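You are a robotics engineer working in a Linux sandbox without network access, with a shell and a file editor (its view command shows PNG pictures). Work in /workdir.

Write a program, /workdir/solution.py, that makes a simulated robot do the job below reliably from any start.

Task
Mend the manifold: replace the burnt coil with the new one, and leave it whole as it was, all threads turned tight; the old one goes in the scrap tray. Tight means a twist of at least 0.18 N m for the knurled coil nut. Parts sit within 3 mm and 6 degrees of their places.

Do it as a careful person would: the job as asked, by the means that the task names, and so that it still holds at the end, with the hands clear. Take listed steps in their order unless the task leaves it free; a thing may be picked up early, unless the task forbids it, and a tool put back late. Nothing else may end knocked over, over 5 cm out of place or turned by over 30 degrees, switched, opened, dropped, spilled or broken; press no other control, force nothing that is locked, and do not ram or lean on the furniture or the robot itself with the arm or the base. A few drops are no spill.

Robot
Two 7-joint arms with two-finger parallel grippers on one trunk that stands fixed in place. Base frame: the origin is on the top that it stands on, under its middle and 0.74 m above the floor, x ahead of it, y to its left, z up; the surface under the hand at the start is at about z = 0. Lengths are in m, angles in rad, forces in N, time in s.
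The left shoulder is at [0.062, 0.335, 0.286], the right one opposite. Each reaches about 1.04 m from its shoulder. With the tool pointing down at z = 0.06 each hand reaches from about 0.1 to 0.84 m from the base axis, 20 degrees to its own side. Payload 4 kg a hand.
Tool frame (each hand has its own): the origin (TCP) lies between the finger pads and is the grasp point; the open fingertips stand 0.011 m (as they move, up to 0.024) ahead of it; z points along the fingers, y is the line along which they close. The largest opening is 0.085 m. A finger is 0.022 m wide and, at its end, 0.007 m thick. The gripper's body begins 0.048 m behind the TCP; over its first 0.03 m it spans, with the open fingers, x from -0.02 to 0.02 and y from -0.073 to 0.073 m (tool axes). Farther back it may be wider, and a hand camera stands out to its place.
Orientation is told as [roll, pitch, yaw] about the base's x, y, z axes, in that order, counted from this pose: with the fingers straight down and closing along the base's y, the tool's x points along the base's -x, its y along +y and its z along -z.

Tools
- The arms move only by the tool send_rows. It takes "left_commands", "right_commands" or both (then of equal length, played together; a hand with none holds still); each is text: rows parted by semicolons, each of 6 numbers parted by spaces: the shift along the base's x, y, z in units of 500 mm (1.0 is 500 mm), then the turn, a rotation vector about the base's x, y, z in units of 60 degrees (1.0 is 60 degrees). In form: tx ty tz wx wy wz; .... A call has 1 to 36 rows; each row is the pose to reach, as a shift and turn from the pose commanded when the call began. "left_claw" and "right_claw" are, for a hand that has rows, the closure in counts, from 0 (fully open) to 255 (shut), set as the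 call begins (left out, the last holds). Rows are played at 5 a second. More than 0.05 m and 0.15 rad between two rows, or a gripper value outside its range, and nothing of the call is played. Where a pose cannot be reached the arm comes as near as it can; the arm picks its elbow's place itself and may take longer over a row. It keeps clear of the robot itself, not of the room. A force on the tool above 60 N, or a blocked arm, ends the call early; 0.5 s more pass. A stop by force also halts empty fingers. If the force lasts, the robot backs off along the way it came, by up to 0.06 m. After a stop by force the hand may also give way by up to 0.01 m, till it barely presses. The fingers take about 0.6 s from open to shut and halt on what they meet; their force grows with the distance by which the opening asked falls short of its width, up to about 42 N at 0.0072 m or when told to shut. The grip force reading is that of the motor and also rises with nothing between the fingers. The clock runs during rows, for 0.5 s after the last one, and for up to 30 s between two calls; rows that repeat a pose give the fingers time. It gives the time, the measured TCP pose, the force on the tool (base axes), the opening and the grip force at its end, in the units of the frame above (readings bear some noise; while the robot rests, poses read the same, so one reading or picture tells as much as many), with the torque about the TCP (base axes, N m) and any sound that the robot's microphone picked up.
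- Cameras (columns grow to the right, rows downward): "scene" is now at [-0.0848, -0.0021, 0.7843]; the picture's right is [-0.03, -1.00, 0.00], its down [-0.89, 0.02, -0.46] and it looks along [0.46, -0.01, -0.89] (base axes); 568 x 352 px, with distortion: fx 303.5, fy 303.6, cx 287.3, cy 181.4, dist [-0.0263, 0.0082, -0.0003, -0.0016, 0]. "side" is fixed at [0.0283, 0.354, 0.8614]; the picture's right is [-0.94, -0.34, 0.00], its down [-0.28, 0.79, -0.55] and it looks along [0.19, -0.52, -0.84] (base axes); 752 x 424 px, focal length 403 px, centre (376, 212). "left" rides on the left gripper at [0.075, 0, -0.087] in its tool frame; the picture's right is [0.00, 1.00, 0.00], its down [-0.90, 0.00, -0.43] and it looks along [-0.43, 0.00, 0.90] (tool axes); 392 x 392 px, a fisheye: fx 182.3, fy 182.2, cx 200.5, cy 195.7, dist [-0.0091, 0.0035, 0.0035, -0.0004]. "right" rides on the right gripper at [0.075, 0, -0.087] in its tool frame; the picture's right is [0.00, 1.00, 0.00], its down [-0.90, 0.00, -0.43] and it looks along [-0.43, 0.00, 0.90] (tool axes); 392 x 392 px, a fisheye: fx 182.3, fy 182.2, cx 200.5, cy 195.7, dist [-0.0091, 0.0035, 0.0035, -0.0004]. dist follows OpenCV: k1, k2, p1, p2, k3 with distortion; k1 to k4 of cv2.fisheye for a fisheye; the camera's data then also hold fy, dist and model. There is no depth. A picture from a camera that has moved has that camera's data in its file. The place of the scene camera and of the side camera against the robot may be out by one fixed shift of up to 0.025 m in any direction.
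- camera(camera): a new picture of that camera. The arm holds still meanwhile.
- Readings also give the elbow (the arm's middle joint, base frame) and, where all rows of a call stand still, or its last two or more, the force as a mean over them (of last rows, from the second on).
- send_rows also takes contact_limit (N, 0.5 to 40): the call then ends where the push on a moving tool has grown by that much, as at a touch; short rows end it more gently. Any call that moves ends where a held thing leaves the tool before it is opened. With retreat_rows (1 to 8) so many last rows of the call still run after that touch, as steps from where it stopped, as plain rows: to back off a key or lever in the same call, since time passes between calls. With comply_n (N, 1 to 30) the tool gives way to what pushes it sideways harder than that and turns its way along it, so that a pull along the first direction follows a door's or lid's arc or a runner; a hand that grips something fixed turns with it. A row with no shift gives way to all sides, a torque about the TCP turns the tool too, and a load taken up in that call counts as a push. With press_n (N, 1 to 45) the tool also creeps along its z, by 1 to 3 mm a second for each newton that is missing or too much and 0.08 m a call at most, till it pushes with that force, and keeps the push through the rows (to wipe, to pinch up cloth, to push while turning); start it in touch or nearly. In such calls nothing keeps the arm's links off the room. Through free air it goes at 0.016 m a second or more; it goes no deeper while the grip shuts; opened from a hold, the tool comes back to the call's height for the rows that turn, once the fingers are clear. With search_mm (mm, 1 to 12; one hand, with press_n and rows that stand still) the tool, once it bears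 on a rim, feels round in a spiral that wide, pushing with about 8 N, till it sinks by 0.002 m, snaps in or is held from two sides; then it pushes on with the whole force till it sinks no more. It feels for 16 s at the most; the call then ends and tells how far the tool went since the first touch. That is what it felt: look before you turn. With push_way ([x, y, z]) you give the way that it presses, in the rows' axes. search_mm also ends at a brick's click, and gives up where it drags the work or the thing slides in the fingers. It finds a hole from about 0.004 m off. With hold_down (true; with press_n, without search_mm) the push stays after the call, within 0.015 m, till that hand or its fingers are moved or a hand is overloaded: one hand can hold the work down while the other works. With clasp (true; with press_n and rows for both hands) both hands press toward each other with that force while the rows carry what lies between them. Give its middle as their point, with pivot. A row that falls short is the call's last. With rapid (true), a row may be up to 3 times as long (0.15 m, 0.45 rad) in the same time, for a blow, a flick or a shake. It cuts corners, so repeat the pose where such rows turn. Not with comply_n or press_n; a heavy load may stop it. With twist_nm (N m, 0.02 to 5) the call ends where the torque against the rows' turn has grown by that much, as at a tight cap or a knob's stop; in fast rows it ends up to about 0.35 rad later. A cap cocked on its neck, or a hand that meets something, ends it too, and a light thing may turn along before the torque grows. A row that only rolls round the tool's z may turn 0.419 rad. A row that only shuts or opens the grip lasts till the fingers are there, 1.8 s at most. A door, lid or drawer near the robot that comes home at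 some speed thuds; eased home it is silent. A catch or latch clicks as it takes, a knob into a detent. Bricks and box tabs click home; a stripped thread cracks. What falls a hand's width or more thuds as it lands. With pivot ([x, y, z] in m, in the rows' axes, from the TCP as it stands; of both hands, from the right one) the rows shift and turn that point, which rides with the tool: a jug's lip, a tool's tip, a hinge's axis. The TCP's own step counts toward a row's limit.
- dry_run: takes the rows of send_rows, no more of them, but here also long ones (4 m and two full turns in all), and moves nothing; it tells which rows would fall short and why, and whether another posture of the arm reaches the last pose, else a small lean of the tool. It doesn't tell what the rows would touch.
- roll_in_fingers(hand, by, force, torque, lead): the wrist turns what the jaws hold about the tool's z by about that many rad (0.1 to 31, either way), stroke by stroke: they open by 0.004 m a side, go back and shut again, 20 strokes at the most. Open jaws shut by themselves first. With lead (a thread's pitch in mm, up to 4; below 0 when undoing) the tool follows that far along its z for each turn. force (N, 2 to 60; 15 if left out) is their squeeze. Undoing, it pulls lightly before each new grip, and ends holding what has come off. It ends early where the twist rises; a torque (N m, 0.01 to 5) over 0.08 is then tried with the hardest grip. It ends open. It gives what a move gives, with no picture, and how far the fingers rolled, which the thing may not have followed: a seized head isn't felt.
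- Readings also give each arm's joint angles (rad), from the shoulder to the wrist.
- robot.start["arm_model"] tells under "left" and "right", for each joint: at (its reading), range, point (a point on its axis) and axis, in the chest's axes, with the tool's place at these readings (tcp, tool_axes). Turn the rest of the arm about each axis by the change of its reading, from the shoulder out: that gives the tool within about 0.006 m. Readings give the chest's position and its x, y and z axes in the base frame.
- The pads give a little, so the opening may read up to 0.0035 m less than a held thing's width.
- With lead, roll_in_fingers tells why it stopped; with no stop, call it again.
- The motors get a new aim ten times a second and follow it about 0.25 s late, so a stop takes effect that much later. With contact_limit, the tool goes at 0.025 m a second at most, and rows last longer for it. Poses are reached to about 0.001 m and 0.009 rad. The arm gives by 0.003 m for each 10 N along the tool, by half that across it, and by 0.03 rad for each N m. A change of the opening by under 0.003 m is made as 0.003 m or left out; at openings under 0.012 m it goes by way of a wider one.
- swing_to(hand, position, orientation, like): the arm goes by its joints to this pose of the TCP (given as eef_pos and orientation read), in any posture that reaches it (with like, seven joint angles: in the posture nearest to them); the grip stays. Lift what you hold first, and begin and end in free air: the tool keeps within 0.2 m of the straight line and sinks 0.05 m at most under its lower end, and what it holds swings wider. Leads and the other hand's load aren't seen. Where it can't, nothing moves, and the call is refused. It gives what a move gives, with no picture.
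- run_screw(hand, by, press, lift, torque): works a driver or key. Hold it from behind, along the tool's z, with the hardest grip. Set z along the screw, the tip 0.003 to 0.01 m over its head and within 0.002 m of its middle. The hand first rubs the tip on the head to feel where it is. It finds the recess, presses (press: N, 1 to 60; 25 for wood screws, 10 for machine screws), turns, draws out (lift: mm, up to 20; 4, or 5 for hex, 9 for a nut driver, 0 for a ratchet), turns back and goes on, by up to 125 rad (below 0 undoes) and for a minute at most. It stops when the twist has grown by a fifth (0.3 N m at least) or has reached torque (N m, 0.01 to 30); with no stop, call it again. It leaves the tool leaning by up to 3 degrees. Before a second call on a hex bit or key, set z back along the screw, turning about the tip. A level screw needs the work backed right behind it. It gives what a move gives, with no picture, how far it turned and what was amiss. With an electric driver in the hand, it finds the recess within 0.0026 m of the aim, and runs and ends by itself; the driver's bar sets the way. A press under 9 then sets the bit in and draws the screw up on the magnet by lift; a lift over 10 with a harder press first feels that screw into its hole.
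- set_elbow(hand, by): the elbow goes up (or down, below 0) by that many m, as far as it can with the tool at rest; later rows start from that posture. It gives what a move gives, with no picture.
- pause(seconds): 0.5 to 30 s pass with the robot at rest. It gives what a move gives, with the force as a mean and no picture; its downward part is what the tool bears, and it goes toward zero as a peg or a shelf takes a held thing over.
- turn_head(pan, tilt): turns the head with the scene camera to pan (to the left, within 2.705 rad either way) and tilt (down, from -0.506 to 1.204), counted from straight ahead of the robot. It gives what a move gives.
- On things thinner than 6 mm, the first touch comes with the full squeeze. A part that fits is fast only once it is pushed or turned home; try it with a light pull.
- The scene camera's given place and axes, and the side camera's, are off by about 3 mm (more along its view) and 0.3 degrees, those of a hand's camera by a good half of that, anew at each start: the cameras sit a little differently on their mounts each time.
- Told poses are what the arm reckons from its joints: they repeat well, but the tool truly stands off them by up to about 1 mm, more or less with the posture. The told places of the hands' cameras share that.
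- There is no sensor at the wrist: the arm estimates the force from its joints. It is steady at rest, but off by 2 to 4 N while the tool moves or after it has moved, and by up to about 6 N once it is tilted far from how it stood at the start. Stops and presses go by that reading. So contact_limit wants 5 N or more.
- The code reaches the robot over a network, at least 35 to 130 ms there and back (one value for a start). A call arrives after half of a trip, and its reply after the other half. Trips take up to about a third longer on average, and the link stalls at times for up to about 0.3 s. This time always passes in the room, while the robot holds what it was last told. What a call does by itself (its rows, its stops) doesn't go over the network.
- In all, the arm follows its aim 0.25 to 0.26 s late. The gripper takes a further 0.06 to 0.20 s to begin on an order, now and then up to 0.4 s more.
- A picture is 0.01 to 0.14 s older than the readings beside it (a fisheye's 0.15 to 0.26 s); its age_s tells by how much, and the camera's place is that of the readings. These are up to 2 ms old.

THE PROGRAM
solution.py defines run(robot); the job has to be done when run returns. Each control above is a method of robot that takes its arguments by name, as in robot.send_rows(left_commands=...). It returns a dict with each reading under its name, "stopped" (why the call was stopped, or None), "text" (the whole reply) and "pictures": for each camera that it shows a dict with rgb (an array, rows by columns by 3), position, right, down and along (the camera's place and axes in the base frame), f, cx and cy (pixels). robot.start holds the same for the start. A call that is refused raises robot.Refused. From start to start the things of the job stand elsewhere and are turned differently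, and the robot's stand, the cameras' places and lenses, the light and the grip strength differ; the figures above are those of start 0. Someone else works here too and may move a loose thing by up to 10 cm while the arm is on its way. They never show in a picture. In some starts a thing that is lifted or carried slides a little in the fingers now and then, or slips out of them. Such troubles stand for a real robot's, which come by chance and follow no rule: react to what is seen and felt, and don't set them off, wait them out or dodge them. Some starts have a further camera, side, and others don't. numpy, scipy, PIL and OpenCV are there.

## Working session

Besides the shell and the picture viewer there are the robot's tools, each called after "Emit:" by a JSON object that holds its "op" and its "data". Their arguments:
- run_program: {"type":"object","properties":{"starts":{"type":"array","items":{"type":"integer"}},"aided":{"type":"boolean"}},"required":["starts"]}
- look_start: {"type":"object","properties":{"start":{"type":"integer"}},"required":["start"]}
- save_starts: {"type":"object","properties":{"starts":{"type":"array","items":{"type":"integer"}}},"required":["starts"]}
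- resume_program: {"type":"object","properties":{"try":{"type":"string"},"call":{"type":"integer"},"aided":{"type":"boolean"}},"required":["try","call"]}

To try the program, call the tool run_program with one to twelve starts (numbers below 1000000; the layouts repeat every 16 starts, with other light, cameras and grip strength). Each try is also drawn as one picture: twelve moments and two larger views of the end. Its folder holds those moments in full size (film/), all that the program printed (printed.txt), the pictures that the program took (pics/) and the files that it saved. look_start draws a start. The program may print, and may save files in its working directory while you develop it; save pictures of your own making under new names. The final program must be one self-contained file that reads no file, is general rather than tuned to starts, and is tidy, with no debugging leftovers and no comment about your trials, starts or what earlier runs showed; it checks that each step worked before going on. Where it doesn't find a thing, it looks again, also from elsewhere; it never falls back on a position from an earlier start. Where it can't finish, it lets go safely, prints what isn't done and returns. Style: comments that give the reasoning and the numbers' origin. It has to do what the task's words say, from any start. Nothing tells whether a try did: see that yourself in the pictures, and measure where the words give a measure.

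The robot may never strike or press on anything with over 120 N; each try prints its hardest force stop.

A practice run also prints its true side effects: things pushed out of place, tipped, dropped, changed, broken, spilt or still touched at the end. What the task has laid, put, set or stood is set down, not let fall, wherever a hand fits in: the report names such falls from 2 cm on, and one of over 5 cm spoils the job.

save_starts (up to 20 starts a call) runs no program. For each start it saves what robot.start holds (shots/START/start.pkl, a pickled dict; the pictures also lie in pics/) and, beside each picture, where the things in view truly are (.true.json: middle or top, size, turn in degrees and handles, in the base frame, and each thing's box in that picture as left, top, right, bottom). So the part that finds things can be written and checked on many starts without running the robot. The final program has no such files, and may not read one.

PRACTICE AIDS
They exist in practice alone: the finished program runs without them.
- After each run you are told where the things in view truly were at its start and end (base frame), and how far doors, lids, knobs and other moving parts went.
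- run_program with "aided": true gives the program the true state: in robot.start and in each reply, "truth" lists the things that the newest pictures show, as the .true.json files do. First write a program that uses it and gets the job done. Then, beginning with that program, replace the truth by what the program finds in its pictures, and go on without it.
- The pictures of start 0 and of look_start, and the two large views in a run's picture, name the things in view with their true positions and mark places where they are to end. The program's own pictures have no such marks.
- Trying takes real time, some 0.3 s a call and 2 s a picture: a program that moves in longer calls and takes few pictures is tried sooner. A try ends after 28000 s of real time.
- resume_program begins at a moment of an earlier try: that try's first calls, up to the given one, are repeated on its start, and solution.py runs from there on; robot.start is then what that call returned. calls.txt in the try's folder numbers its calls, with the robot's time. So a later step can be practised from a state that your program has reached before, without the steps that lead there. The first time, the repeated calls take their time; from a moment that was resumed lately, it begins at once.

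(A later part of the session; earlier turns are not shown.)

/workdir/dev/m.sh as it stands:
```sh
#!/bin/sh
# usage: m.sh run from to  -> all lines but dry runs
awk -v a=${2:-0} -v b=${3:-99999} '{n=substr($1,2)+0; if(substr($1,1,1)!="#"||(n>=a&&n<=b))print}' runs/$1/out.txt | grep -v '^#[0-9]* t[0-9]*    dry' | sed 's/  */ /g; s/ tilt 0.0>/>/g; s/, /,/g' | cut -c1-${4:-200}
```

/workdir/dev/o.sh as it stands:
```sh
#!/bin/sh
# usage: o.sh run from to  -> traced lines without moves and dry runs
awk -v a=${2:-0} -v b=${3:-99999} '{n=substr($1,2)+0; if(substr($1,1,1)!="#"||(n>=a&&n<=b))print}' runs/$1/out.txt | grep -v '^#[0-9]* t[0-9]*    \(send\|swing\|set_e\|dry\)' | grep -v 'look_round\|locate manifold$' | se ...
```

Emit:
{"op": "run_program", "data": {"starts": [6,11,12,0,3,7], "aided": true}}

```text
start 6: the program ran to its end; ended at 727 s after 554 calls; force stops 0; side effects: none; picture: runs/029_start6/film.png
truly, at the start (base frame, m): manifold base middle [0.265, -0.027, 0.052], turned -84.0 degrees; new coil middle [0.238, 0.147, 0.018], turned -97.0 degrees; blue coil middle [0.267, -0.069, 0.06], turned -84.0 degrees; knurled coil nut middle [0.26, 0.015, 0.084], turned -84.0 degrees; drain elbow middle [0.267, 0.016, 0.103], turned -84.0 degrees; knurled coil nut middle [0.269, -0.069, 0.084], turned -84.0 degrees; drain elbow middle [0.276, -0.068, 0.103], turned -84.0 degrees; burnt coil middle [0.258, 0.015, 0.06], turned -84.0 degrees; scrap top [0.209, -0.249, 0.004], turned -93.0 degrees; manifold leaflet middle [0.493, -0.006, 0.133], turned -94.0 degrees; scrap tray middle [0.209, -0.249, 0.015], turned -93.0 degrees; panel dial middle [0.279, 0.42, 0.017], turned -90.0 degrees; spare coil board middle [0.096, 0.169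, 0.004], turned -61.0 degrees
truly, at the end (base frame, m): manifold base middle [0.265, -0.027, 0.052], turned -84.0 degrees; new coil middle [0.238, 0.147, 0.018], turned -97.0 degrees; blue coil middle [0.267, -0.069, 0.06], turned -84.0 degrees; knurled coil nut middle [0.26, 0.015, 0.084], turned -84.0 degrees; drain elbow middle [0.16, 0.005, 0.006], turned 68.0 degrees; knurled coil nut middle [0.269, -0.069, 0.084], turned -84.0 degrees; drain elbow middle [0.276, -0.068, 0.103], turned -84.0 degrees; burnt coil middle [0.258, 0.015, 0.06], turned -84.0 degrees; scrap top [0.208, -0.247, 0.004], turned -93.0 degrees; spare coil board middle [0.096, 0.169, 0.004], turned -61.0 degrees; scrap tray middle [0.208, -0.247, 0.015], turned -93.0 degrees; manifold leaflet middle [0.493, -0.006, 0.133], turned -94.0 degrees
#66 The elbow isn't at [ 0.16 -0.04].
#137 The elbow isn't at [ 0.14 -0.05].
#194 Setback: the fingers met something on their way round the elbow
#209 Setback: the fingers met something on their way round the elbow

start 11: the program ran to its end; ended at 701 s after 516 calls; force stops 0; side effects: vb elbow1 is still touched; picture: runs/029_start11/film.png
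truly, at the start (base frame, m): manifold base middle [0.187, 0.021, 0.052], turned -116.0 degrees; new coil middle [0.151, 0.242, 0.026], turned 99.0 degrees; blue coil middle [0.167, -0.016, 0.06], turned -116.0 degrees; knurled coil nut middle [0.205, 0.059, 0.084], turned -116.0 degrees; drain elbow middle [0.212, 0.056, 0.103], turned -116.0 degrees; knurled coil nut middle [0.169, -0.017, 0.084], turned -116.0 degrees; drain elbow middle [0.175, -0.02, 0.103], turned -116.0 degrees; burnt coil middle [0.204, 0.06, 0.06], turned -116.0 degrees; scrap top [0.134, -0.179, 0.004], turned -79.0 degrees; manifold leaflet middle [0.454, 0.113, 0.133], turned -106.0 degrees; spare coil board middle [0.21, 0.284, 0.004], turned -86.0 degrees; scrap tray middle [0.134, -0.179, 0.015], turned -79.0 degrees
truly, at the end (base frame, m): manifold base middle [0.187, 0.021, 0.052], turned -116.0 degrees; new coil middle [0.151, 0.242, 0.026], turned 99.0 degrees; blue coil middle [0.167, -0.016, 0.06], turned -116.0 degrees; knurled coil nut middle [0.205, 0.059, 0.084], turned -116.0 degrees; drain elbow middle [0.275, 0.161, 0.006], turned 112.0 degrees; knurled coil nut middle [0.169, -0.017, 0.084], turned -116.0 degrees; drain elbow middle [0.175, -0.02, 0.103], turned -116.0 degrees; burnt coil middle [0.204, 0.06, 0.06], turned -116.0 degrees; scrap top [0.134, -0.179, 0.004], turned -79.0 degrees; spare coil board middle [0.21, 0.284, 0.004], turned -86.0 degrees; manifold leaflet middle [0.454, 0.113, 0.133], turned -106.0 degrees; panel dial middle [0.279, 0.52, 0.017], turned -90.0 degrees; scrap tray middle [0.134, -0.179, 0.015], turned -79.0 degrees; trim ring middle [0.231, 0.52, 0.018], turned -90.0 degrees; panel dial rack middle [0.271, 0.555, 0.009],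 turned -90.0 degrees; display bezel middle [0.319, 0.555, 0.013], turned -90.0 degrees
#68 The elbow isn't at [0.28 0.14].
#221 Setback: the jaws read 0.0 m on the elbow
#258 Setback: the held thing left the tool
#258 The elbow has slipped out of the fingers.
#338 Setback: the jaws read 0.0 m on the elbow
#353 Setback: the jaws read 0.0 m on the elbow

start 12: the program ran to its end; ended at 732 s after 519 calls; force stops 0; side effects: vb nut1 is still touched; picture: runs/029_start12/film.png
truly, at the start (base frame, m): manifold base middle [0.244, -0.34, 0.052], turned -86.0 degrees; new coil middle [0.143, -0.079, 0.026], turned 140.0 degrees; blue coil middle [0.245, -0.382, 0.06], turned -86.0 degrees; knurled coil nut middle [0.241, -0.298, 0.084], turned -86.0 degrees; drain elbow middle [0.248, -0.298, 0.103], turned -86.0 degrees; knurled coil nut middle [0.247, -0.382, 0.084], turned -86.0 degrees; drain elbow middle [0.254, -0.382, 0.103], turned -86.0 degrees; burnt coil middle [0.239, -0.298, 0.06], turned -86.0 degrees; scrap top [0.142, -0.551, 0.004], turned -88.0 degrees; manifold leaflet middle [0.441, -0.484, 0.133], turned -90.0 degrees; display bezel middle [0.319, 0.155, 0.013], turned -90.0 degrees; panel dial middle [0.279, 0.12, 0.017], turned -90.0 degrees; fascia middle [0.391, 0.25, 0.02], turned -90.0 degrees
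truly, at the end (base frame, m): manifold base middle [0.244, -0.34, 0.052], turned -86.0 degrees; new coil middle [0.143, -0.079, 0.026], turned 140.0 degrees; blue coil middle [0.245, -0.382, 0.06], turned -86.0 degrees; knurled coil nut middle [0.256, -0.097, 0.048], turned -60.0 degrees; drain elbow middle [0.33, -0.181, 0.01], turned -86.0 degrees; knurled coil nut middle [0.247, -0.382, 0.084], turned -86.0 degrees; drain elbow middle [0.254, -0.381, 0.103], turned -86.0 degrees; burnt coil middle [0.239, -0.298, 0.06], turned -86.0 degrees; scrap top [0.142, -0.551, 0.004], turned -88.0 degrees; spare coil board middle [0.11, -0.146, 0.004], turned -63.0 degrees; trim ring middle [0.231, 0.12, 0.018], turned -90.0 degrees; panel dial middle [0.279, 0.12, 0.017], turned -90.0 degrees; panel dial rack middle [0.271, 0.155, 0.009], turned -90.0 degrees; display bezel middle [0.319, 0.155, 0.013], turned -90.0 degrees; trim ring middle [0.231, 0.19, 0.018], turned -90.0 degrees; panel dial middle [0.279, 0.19, 0.017], turned -90.0 degrees
#218 Setback: the nut isn't where it was
#353 Setback: stopped in row 1 (left hand): the arm was blocked (arm near the robot's body); the commanded pose is

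start 0: the program ran to its end; ended at 736 s after 567 calls; force stops 0; side effects: none; picture: runs/029_start0/film.png
truly, at the start (base frame, m): manifold base middle [0.248, -0.085, 0.052], turned -67.0 degrees; new coil middle [0.092, 0.227, 0.022], turned 87.0 degrees; blue coil middle [0.262, -0.124, 0.06], turned -67.0 degrees; knurled coil nut middle [0.232, -0.046, 0.084], turned -67.0 degrees; drain elbow middle [0.238, -0.043, 0.103], turned -67.0 degrees; knurled coil nut middle [0.264, -0.124, 0.084], turned -67.0 degrees; drain elbow middle [0.27, -0.121, 0.103], turned -67.0 degrees; burnt coil middle [0.23, -0.047, 0.06], turned -67.0 degrees; scrap top [0.221, -0.277, 0.004], turned -95.0 degrees; manifold leaflet middle [0.493, -0.056, 0.133], turned -88.0 degrees; scrap tray middle [0.221, -0.277, 0.015], turned -95.0 degrees
truly, at the end (base frame, m): manifold base middle [0.248, -0.085, 0.052], turned -67.0 degrees; new coil middle [0.092, 0.227, 0.022], turned 87.0 degrees; blue coil middle [0.262, -0.124, 0.06], turned -67.0 degrees; knurled coil nut middle [0.328, 0.175, 0.013], turned -62.0 degrees; drain elbow middle [0.307, 0.077, 0.01], turned -67.0 degrees; knurled coil nut middle [0.264, -0.124, 0.084], turned -67.0 degrees; drain elbow middle [0.27, -0.121, 0.103], turned -67.0 degrees; burnt coil middle [0.23, -0.047, 0.06], turned -67.0 degrees; scrap top [0.221, -0.277, 0.004], turned -95.0 degrees; spare coil board middle [0.167, 0.167, 0.004], turned -76.0 degrees; panel dial middle [0.279, 0.42, 0.017], turned -90.0 degrees; trim ring middle [0.231, 0.42, 0.018], turned -90.0 degrees; display bezel middle [0.319, 0.455, 0.013], turned -90.0 degrees; manifold leaflet middle [0.493, -0.056, 0.133], turned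 -88.0 degrees; panel dial rack middle [0.271, 0.455, 0.009], turned -90.0 degrees; panel dial middle [0.279, 0.49, 0.017], turned -90.0 degrees
#319 Setback: the nut isn't where it was

start 3: the program ran to its end; ended at 725 s after 570 calls; force stops 0; side effects: none; picture: runs/029_start3/film.png
truly, at the start (base frame, m): manifold base middle [0.171, 0.043, 0.052], turned -74.0 degrees; new coil middle [0.161, 0.298, 0.026], turned 95.0 degrees; blue coil middle [0.181, 0.002, 0.06], turned -74.0 degrees; knurled coil nut middle [0.16, 0.083, 0.084], turned -74.0 degrees; drain elbow middle [0.166, 0.085, 0.103], turned -74.0 degrees; knurled coil nut middle [0.182, 0.003, 0.084], turned -74.0 degrees; drain elbow middle [0.189, 0.004, 0.103], turned -74.0 degrees; burnt coil middle [0.158, 0.083, 0.06], turned -74.0 degrees; scrap top [0.194, -0.172, 0.004], turned -121.0 degrees; manifold leaflet middle [0.487, 0.054, 0.133], turned -106.0 degrees; scrap tray middle [0.194, -0.172, 0.015], turned -121.0 degrees; spare coil board middle [0.218, 0.281, 0.004], turned -54.0 degrees; panel dial middle [0.279, 0.52, 0.017], turned -90.0 degrees; display bezel middle [0.319, 0.555, 0.013], turned -90.0 degrees; trim ring middle [0.231, 0.52, 0.018], turned -90.0 degrees
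truly, at the end (base frame, m): manifold base middle [0.171, 0.043, 0.052], turned -74.0 degrees; new coil middle [0.161, 0.298, 0.026], turned 95.0 degrees; blue coil middle [0.18, 0.002, 0.06], turned -74.0 degrees; knurled coil nut middle [0.305, 0.056, 0.007], turned 133.0 degrees; drain elbow middle [0.304, 0.128, 0.01], turned -75.0 degrees; knurled coil nut middle [0.182, 0.003, 0.084], turned -74.0 degrees; drain elbow middle [0.189, 0.004, 0.103], turned -74.0 degrees; burnt coil middle [0.157, 0.083, 0.06], turned -74.0 degrees; scrap top [0.194, -0.172, 0.004], turned -121.0 degrees; manifold leaflet middle [0.487, 0.054, 0.133], turned -106.0 degrees; spare coil board middle [0.218, 0.281, 0.004], turned -54.0 degrees; scrap tray middle [0.194, -0.172, 0.015], turned -121.0 degrees; panel dial middle [0.279, 0.52, 0.017], turned -90.0 degrees
#124 Setback: the nut isn't where it was
#178 Setback: the nut isn't where it was
#288 Setback: the nut isn't where it was
#320 Setback: the nut isn't where it was

start 7: the program ran to its end; ended at 434 s after 356 calls; force stops 0; side effects: none; picture: runs/029_start7/film.png
truly, at the start (base frame, m): manifold base middle [0.228, -0.33, 0.052], turned -54.0 degrees; new coil middle [0.139, -0.153, 0.026], turned -142.0 degrees; blue coil middle [0.252, -0.365, 0.06], turned -54.0 degrees; knurled coil nut middle [0.203, -0.296, 0.084], turned -54.0 degrees; drain elbow middle [0.209, -0.292, 0.103], turned -54.0 degrees; knurled coil nut middle [0.253, -0.364, 0.084], turned -54.0 degrees; drain elbow middle [0.259, -0.36, 0.103], turned -54.0 degrees; burnt coil middle [0.202, -0.298, 0.06], turned -54.0 degrees; scrap top [0.165, -0.583, 0.004], turned -60.0 degrees; manifold leaflet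 middle [0.492, -0.263, 0.133], turned -106.0 degrees; scrap tray middle [0.165, -0.583, 0.015], turned -60.0 degrees; panel dial middle [0.279, 0.12, 0.017], turned -90.0 degrees; display bezel middle [0.319, 0.155, 0.013], turned -90.0 degrees
truly, at the end (base frame, m): manifold base middle [0.228, -0.33, 0.052], turned -54.0 degrees; new coil middle [0.139, -0.153, 0.026], turned -142.0 degrees; blue coil middle [0.251, -0.365, 0.06], turned -54.0 degrees; knurled coil nut middle [0.203, -0.296, 0.084], turned -54.0 degrees; drain elbow middle [0.244, -0.249, 0.006], turned -89.0 degrees; knurled coil nut middle [0.253, -0.364, 0.084], turned -54.0 degrees; drain elbow middle [0.259, -0.36, 0.103], turned -54.0 degrees; burnt coil middle [0.202, -0.298, 0.06], turned -54.0 degrees; scrap top [0.165, -0.583, 0.004], turned -60.0 degrees; spare coil board middle [0.15, -0.112, 0.004], turned -101.0 degrees; manifold leaflet middle [0.492, -0.263, 0.133], turned -106.0 degrees; scrap tray middle [0.165, -0.583, 0.015], turned -60.0 degrees; trim ring middle [0.231, 0.12, 0.018], turned -90.0 degrees; panel dial middle [0.279, 0.12, 0.017], turned -90.0 degrees; panel dial rack middle [0.271, 0.155, 0.009], turned -90.0 degrees; display bezel middle [0.319, 0.155, 0.013], turned -90.0 degrees
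#67 The elbow isn't at [ 0.29 -0.2 ].
#80 Setback: no hand can get at the elbow
#88 Setback: no hand can get at the elbow
#96 Setback: no hand can get at the elbow
#104 Setback: no hand can get at the elbow
#112 Setback: no hand can get at the elbow
#120 Setback: no hand can get at the elbow
#128 Setback: no hand can get at the elbow
#136 Setback: no hand can get at the elbow
#144 Setback: no hand can get at the elbow
#152 Setback: no hand can get at the elbow
```

```bash
cd /workdir; f(){ sh dev/o.sh $1 50 9999 175 | grep "STATE\|PRINT\|TIP\|pick \|put " | cut -d' ' -f1,3- | sed 's/cpu.*//; s/STATE elbow/E/; s/STATE nut/N/; s/PRINT //; s/ERR.*true yaw [-0-9]*/true/; s/spout z/sz/; s/ yaw [-0-9.]*//g; s/pick \(.\)[a-z]* [a-z]* grip/pick \1/; s/put \(.\)[a-z]*/put \1/; s/\.[0-9]\b//g' | tr '\n' '|' | sed 's/|\(#[0-9]* [EN] \)/\n\1/g; s/|#[0-9]*/ |/g'; echo; echo; }; f 029_start6; f 029_start11; f 029_start7 | head -5
```

```text
#57 TIP | The elbow isn't at [ 0.16 -0.04].
#80 E <[160 -72 7] tilt 90> sz 0.00 true tilt 90 | pick l<[21 -0. 3] tilt 135>16+16 | put l <[148. -74. 12] tilt 25>
#100 E <[153 -70 7] tilt 90> sz -0.00 true tilt 90 | pick l<[21 -0. 3] tilt 135>16+16 | put l <[148. -70. 12] tilt 25>
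#120 E <[149 -76 9]> sz 0.00 true tilt 0 | pick l<[ 0. 0. 17.] tilt 180>16+16 | TIP | The elbow isn't at [ 0.14 -0.05].
#150 E <[115 -66 7] tilt 90> sz 0.00 true tilt 90 | pick l<[18 0. -0] tilt 90>18+16 | put l <[148. -66. 7] tilt 90>
#169 E <[147 -66 7] tilt 90> sz -0.00 true tilt 90 | pick l<[18 -0. -0] tilt 90>18+16 | put l <[148. -66. 7] tilt 90>
#189 E <[146 -66 7] tilt 90> sz -0.00 true tilt 90 | pick l<[30 -0. -0] tilt 135>16+16 | Setback: the fingers met something on their way round the elbow
#204 E <[146 -66 7] tilt 90> sz -0.00 true tilt 90 | pick l<[30 -0. -0] tilt 135>16+16 | Setback: the fingers met something on their way round the elbow
#218 E <[146 -66 7] tilt 90> sz -0.00 true tilt 90 | pick l<[18 -0. -0] tilt 90>18+16 | put l <[148. -66. 7] tilt 90>
#238 E <[148 -67. 7] tilt 90> sz -0.00 true tilt 90 | pick l<[18 -0. -0] tilt 90>18+16 | put l <[148. -66. 7] tilt 90>
#257 E <[149 -65 7] tilt 90> sz -0.00 true tilt 90 | pick l<[18 -0. -0] tilt 90>18+16 | put l <[148. -66. 7] tilt 90>
#278 E <[147 -66 7] tilt 90> sz -0.00 true tilt 90 | pick l<[18 -0. -0] tilt 90>18+16 | put l <[148. -66. 7] tilt 90>
#298 E <[147 -65 7] tilt 90> sz -0.00 true tilt 90 | pick l<[21 0. 3] tilt 135>16+16 | put l <[148. -66. 12] tilt 25>
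#318 E <[156 -85 7] tilt 90> sz -0.00 true tilt 90 | pick l<[-21 0. 3] tilt 135>16+16 | put l <[152. -86. 12] tilt 25>
#338 E <[155 -94 7] tilt 90> sz -0.00 true tilt 90 | pick l<[-21 0. 3] tilt 135>16+16 | put l <[152. -98. 12] tilt 25>
#358 E <[161 -98 12] tilt 40> sz -0.60 true tilt 41 | pick l<[-0 -9 15] tilt 150>16+16 | put l <[ 152. -114. 9]>
#377 E <[ 151 -115 9]> sz -0.00 true tilt 0 | pick l<[ 0. 0. 17.] tilt 180>16+16 | TIP|

#51 E <[279 151 9]> sz 0.00 true tilt 0 | pick r<[ 0. 0. 17.] tilt 180>16+16 | TIP | The elbow isn't at [0.28 0.14].
#80 E <[310 185 7] tilt 90> sz -0.00 true tilt 90 | pick r<[18 -0. -0] tilt 90>18+16 | put r <[280. 154. 7] tilt 90>
#99 E <[279 152 7] tilt 90> sz -0.00 true tilt 90 | pick r<[18 -0. -0] tilt 90>18+16 | put r <[280. 154. 7] tilt 90>
#118 E <[280. 153 7] tilt 90> sz -0.00 true tilt 90 | pick r<[18 -0. -0] tilt 90>18+16 | put r <[280. 154. 7] tilt 90>
#137 E <[280 154. 7] tilt 90> sz -0.00 true tilt 90 | pick r<[18 -0. -0] tilt 90>18+16 | put r <[280. 154. 7] tilt 90>
#157 E <[280. 153 7] tilt 90> sz -0.00 true tilt 90 | pick r<[21 0. 3] tilt 135>16+16 | put r <[280. 154. 12] tilt 25>
#176 E <[285. 164 7] tilt 90> sz -0.00 true tilt 90 | pick r<[18 -0. -0] tilt 90>18+16 | put r <[280. 154. 7] tilt 90>
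#195 E <[280 155 7] tilt 90> sz -0.00 true tilt 90 | pick r<[18 -0. -0] tilt 90>18+16 | put r <[280. 154. 7] tilt 90>
#215 E <[279 154 7] tilt 90> sz -0.00 true tilt 90 | pick r<[30 -0. -0] tilt 135>16+16 | Setback: the jaws read 0 m on the elbow
#230 E <[278 155. 7] tilt 90> sz -0.00 true tilt 90 | pick r<[18 -0. -0] tilt 90>18+16 | put r <[280. 154. 7] tilt 90>
#250 E <[280 155 7] tilt 90> sz -0.00 true tilt 90 | pick r<[18 -0. -0] tilt 90>18+16 | put r <[280. 154. 7] tilt 90> | Setback: the held thing left the tool | The elbow has slipped out of the fingers.
#274 E <[294 167 7] tilt 90> sz -0.00 true tilt 90 | pick r<[21 0. 3] tilt 135>16+16 | put r <[280. 154. 12] tilt 25>
#293 E <[282 165 7] tilt 90> sz -0.00 true tilt 90 | pick r<[18 -0. -0] tilt 90>18+16 | put r <[280. 154. 7] tilt 90>
#312 E <[280 155 7] tilt 90> sz -0.00 true tilt 90 | pick r<[18 -0. -0] tilt 90>18+16 | put r <[280. 154. 7] tilt 90>
#332 E <[279 153 7] tilt 90> sz -0.00 true tilt 90 | pick r<[30 -0. -0] tilt 135>16+16 | Setback: the jaws read 0 m on the elbow
#347 E <[278 156 7] tilt 90> sz -0.00 true tilt 90 | pick r<[30 -0. -0] tilt 135>16+16 | Setback: the jaws read 0 m on the elbow|

#57 TIP | The elbow isn't at [ 0.29 -0 ].
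#80 E <[ 243 -242 7] tilt 90> sz -0.00 true tilt 90 | Setback: no hand can get at the elbow
#88 E <[ 242 -242 7] tilt 90> sz -0.00 true tilt 90 | Setback: no hand can get at the elbow
#96 E <[ 242 -242 7] tilt 90> sz -0.00 true tilt 90 | Setback: no hand can get at the elbow
#104 E <[ 243 -242 7] tilt 90> sz -0.00 true tilt 90 | Setback: no hand can get at the elbow
```

```bash
cd /workdir; cat > dev/f.sh <<'E'
sh dev/o.sh $1 ${2:-50} ${3:-9999} 175 | grep "STATE\|PRINT\|TIP\|pick \|put " | cut -d' ' -f1,3- | sed 's/cpu.*//; s/STATE elbow/E/; s/STATE nut/N/; s/PRINT //; s/ERR.*true yaw [-0-9]*/true/; s/spout z [-0-9.]*//; s/ yaw [-0-9.]*//g; s/pick \(.\)[a-z]* [a-z]* grip/pick \1/; s/put \(.\)[a-z]*/put \1/; s/\.[0-9]\b//g' | tr '\n' '|' | sed 's/|\(#[0-9]* [EN] \)/\n\1/g; s/|#[0-9]*/ |/g' | cut -c1-210; echo
E
sh dev/f.sh 029_start12 110;  sh dev/f.sh 029_start0 110;  sh dev/f.sh 029_start3 110; sh dev/m.sh 029_start12 351 355 260; grep "confirm nut" runs/029_start3/out.txt | tr '\n' '|'
```

```text
#119 N <[249 -80 12] tilt 90>  true tilt 90 | pick l<[14 0. 14] tilt 135>26+16 | put l <[248. -82. 9] tilt 14>
#138 N <[247 -80 6]>  true tilt 180 | pick l<[ 0. -14 -20. ] tilt 45>26+16 | put l <[248. -82. 12] tilt 90>
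#157 N <[247 -82 12] tilt 90>  true tilt 90 | pick l<[ -0. -14 14] tilt 135>26+16 | put l <[248. -82. 9] tilt 14>
#176 N <[248 -81 6]>  true tilt 0 | pick l<[-14 0. -20. ] tilt 45>26+16 | put l <[248. -82. 12] tilt 90>
#195 N <[245. -83 12] tilt 90>  true tilt 90 | pick l<[-20 0. 4] tilt 120>26+16 | put l <[248. -82. 11.] tilt 25>
#214 N <[249 -86 6]>  true tilt 180 | pick l<[ -0. 14 -20. ] tilt 45>26+16 | Setback: the nut isn't where it was
#228 N <[251. -86 6] tilt 180>  true tilt 180 | pick l<[ -0. 14 -20. ] tilt 45>26+16 | put l <[252. -86. 12] tilt 90>
#247 N <[252 -86 12] tilt 90>  true tilt 90 | pick l<[-0. 14 14] tilt 135>26+16 | put l <[252. -86. 9] tilt 14>
#266 N <[251 -87 6]>  true tilt 0 | pick l<[ -0. 14 -20. ] tilt 45>26+16 | put l <[252. -86. 12] tilt 90>
#285 N <[252 -85 12] tilt 90>  true tilt 90 | pick l<[ 0. 14 14] tilt 135>26+16 | put l <[252. -86. 9] tilt 14>
#304 N <[249 -86 6]>  true tilt 180 | pick l<[ 0. -14 -20. ] tilt 45>26+16 | put l <[248. -86. 12] tilt 90>
#324 N <[254 -94. 13] tilt 94>  true tilt 90 | pick l<[21 -1 9] tilt 120>26+16 | put l <[256. -94. 9] tilt 14>
#344 N <[254 -96 6]>  true tilt 0 | pick l<[ 14 0. -20. ] tilt 45>26+16 | put l <[256. -98. 12] tilt 90> | Setback: stopped in row 1 (left hand): the arm was blocked (arm near the robot's body); the commanded p

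#121 N <[147 19 12] tilt 90>  true tilt 90 | pick r<[17 0. 10. ] tilt 120>26+16 | put r <[144. 30. 11.] tilt 25>
#140 N <[139 28 6]>  true tilt 180 | pick r<[-14 0. -20. ] tilt 45>26+16 | put r <[144. 30. 12] tilt 90>
#159 N <[143 30 12] tilt 90>  true tilt 90 | pick r<[-20 -0. -0. ] tilt 90>13+16 | put r <[144. 30. 12] tilt 90>
#179 N <[143 31. 12] tilt 90>  true tilt 90 | pick r<[-17 0. 10. ] tilt 120>26+16 | put r <[192. 46. 9] tilt 14>
#200 N <[192 47 6]>  true tilt 0 | pick r<[ 14 0. -20. ] tilt 45>26+16 | put r <[180. 42. 12] tilt 90>
#219 N <[180 43. 12] tilt 90>  true tilt 90 | pick r<[17 -0. 10. ] tilt 120>26+16 | put r <[180. 42. 11.] tilt 25>
#238 N <[179 42 6]>  true tilt 180 | pick r<[ -0. 10. -21] tilt 30>26+16 | put r <[320. 178. 14.] tilt 104>
#257 N <[322 175 12] tilt 90>  true tilt 90 | pick r<[ 0. 17 10. ] tilt 120>26+16 | put r <[324. 178. 9] tilt 14>
#276 N <[326 178 6]>  true tilt 0 | pick r<[ 14 0. -20. ] tilt 45>26+16 | put r <[324. 178. 14.] tilt 104>
#296 N <[332 174 12] tilt 90>  true tilt 90 | pick r<[ 0. -10. 17] tilt 150>26+16 | put r <[324. 174. 6]>
#315 N <[325 172 6]>  true tilt 180 | pick r<[ -0. -14 -20. ] tilt 45>26+16 | Setback: the nut isn't where it was
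#328 N <[325 172 6] tilt 180>  true tilt 180 | pick r<[ -0. -14 -20. ] tilt 45>26+16 | put r <[324. 174. 14.] tilt 104>|

#120 N <[306 49 12] tilt 90>  true tilt 90 | pick r<[-14 -0. 14] tilt 135>26+16 | Setback: the nut isn't where it was
#133 N <[306 49 12] tilt 90>  true tilt 90 | pick r<[-17 0. 10. ] tilt 120>26+16 | put r <[304. 54. 9] tilt 14>
#153 N <[302 51 6]>  true tilt 180 | pick r<[ 14 -0. -20. ] tilt 45>26+16 | put r <[304. 54. 14.] tilt 104>
#174 N <[301 50 12] tilt 90>  true tilt 90 | pick r<[14 -0. 14] tilt 135>26+16 | Setback: the nut isn't where it was
#187 N <[301 50 12] tilt 90>  true tilt 90 | pick r<[17 0. 10. ] tilt 120>26+16 | put r <[304. 54. 9] tilt 14>
#207 N <[302 55 6]>  true tilt 0 | pick r<[ 10. -0. -21] tilt 30>26+16 | put r <[304. 54. 12] tilt 90>
#226 N <[302 55 12] tilt 90>  true tilt 90 | pick r<[17 0. 10. ] tilt 120>26+16 | put r <[304. 54. 9] tilt 14>
#245 N <[302 55 6]>  true tilt 180 | pick r<[ 14 0. -20. ] tilt 45>26+16 | put r <[304. 54. 12] tilt 90>
#264 N <[309 53 12] tilt 90>  true tilt 90 | pick r<[17 -0. 10. ] tilt 120>26+16 | put r <[304. 54. 9] tilt 14>
#284 N <[303 56 6]>  true tilt 0 | pick r<[-14 -0. -20. ] tilt 45>26+16 | Setback: the nut isn't where it was
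#297 N <[303 56 6] tilt 180>  true tilt 0 | pick r<[ 14 -0. -20. ] tilt 45>26+16 | put r <[304. 54. 12] tilt 90>
#316 N <[302 55 12] tilt 90>  true tilt 90 | pick r<[14 -0. 14] tilt 135>26+16 | Setback: the nut isn't where it was
#330 N <[302 54 12] tilt 90>  true tilt 90 | pick r<[17 0. 10. ] tilt 120>26+16 | put r <[304. 54. 9] tilt 14>|

#351 t725 send_ l 3 {'contact_limit': 9.0} [0.2672,-0.0898,0.0378] [0.0,-0.79,-2.65] F [-2.3,0.5,3.0] Tz -0.06 w 0.0251 q3 0.5 
#351 t725 put left <[256. -98. 12.9] yaw -69.7 tilt 90.0>
#352 t731 send_ l 15 [0.2383,-0.1077,0.072] [0.0,0.78,-2.65] F [0.4,-0.8,1.1] Tz -0.17 w 0.0251 q3 0.4 
#353 t732 send_ l 1 {'contact_limit': 8} [0.2385,-0.1071,0.0604] [-0.0,0.78,-2.65] F [-1.8,-1.3,0.4] Tz -0.41 w 0.0251 q3 0.4 stops so far: 1 | stopped in row 1 (left hand): the arm was blocked (arm near the robot's body); the command
#353 t732 PRINT Setback: stopped in row 1 (left hand): the arm was blocked (arm near the robot's body); the commanded pose is now the measured one
#353 t732 END dry runs 166 pictures 54 cpu 36 MB 307
#55 t136 confirm nut [-0.6  1.   1.5] s 258 0.87|#105 t273 confirm nut [ 0.6 -1.   1.8] s 60 0.21|#124 t310 confirm nut [ 1.2 -4.9 -0.6] s -29 -0.09|#137 t331 confirm nut [-0.2 -0.1  0.7] s 188 0.80|#157 t371 confirm nut [ 0.2 -0.4  1.7] s 103 0.36|#178 t412 confirm nut [-0.8 -4.3 -0.2] s 4 0.01|#191 t434 confirm nut [-0.5 -2.9 -0.5] s 98 0.28|#211 t476 confirm nut [0.2 1.3 1.1] s 218 0.69|#230 t514 confirm nut [-0.7  1.9 -0.8] s 145 0.42|#249 t551 confirm nut [ 0.3 -0.6  1.4] s 252 0.76|#268 t587 confirm nut [ 0.  -3.3 -0.7] s 125 0.37|#288 t628 confirm nut [ 0.5 -1.3  1.8] s 48 0.17|#301 t649 confirm nut [0.  0.9 0.4] s 253 0.77|#320 t686 confirm nut [ 0.2  5.  -0.5] s 78 0.23|#334 t708 confirm nut [-1.   0.1  0.1] s 147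 0.64|
```

```bash
cd /workdir; ls; wc -l src/*; cat build.sh; ls runs | tail -5
```

```text
build.sh
cam.py
dev
pics
runs
shots
show.py
solution.py
src
src_v1
src_v2
src_v3
start0
tools.py
v
   81 src/a_head.py
  157 src/b_models.py
  255 src/c_vision.py
  204 src/d_things.py
  172 src/e_arm.py
  678 src/f_job.py
 1547 total
#!/bin/sh
cd /workdir; cat src/*.py > solution.py
[ "$1" = final ] || cat dev/wrap.py $2 >> solution.py
python3 -c "import solution" && wc -l solution.py
029_start11
029_start12
029_start3
029_start6
029_start7
```

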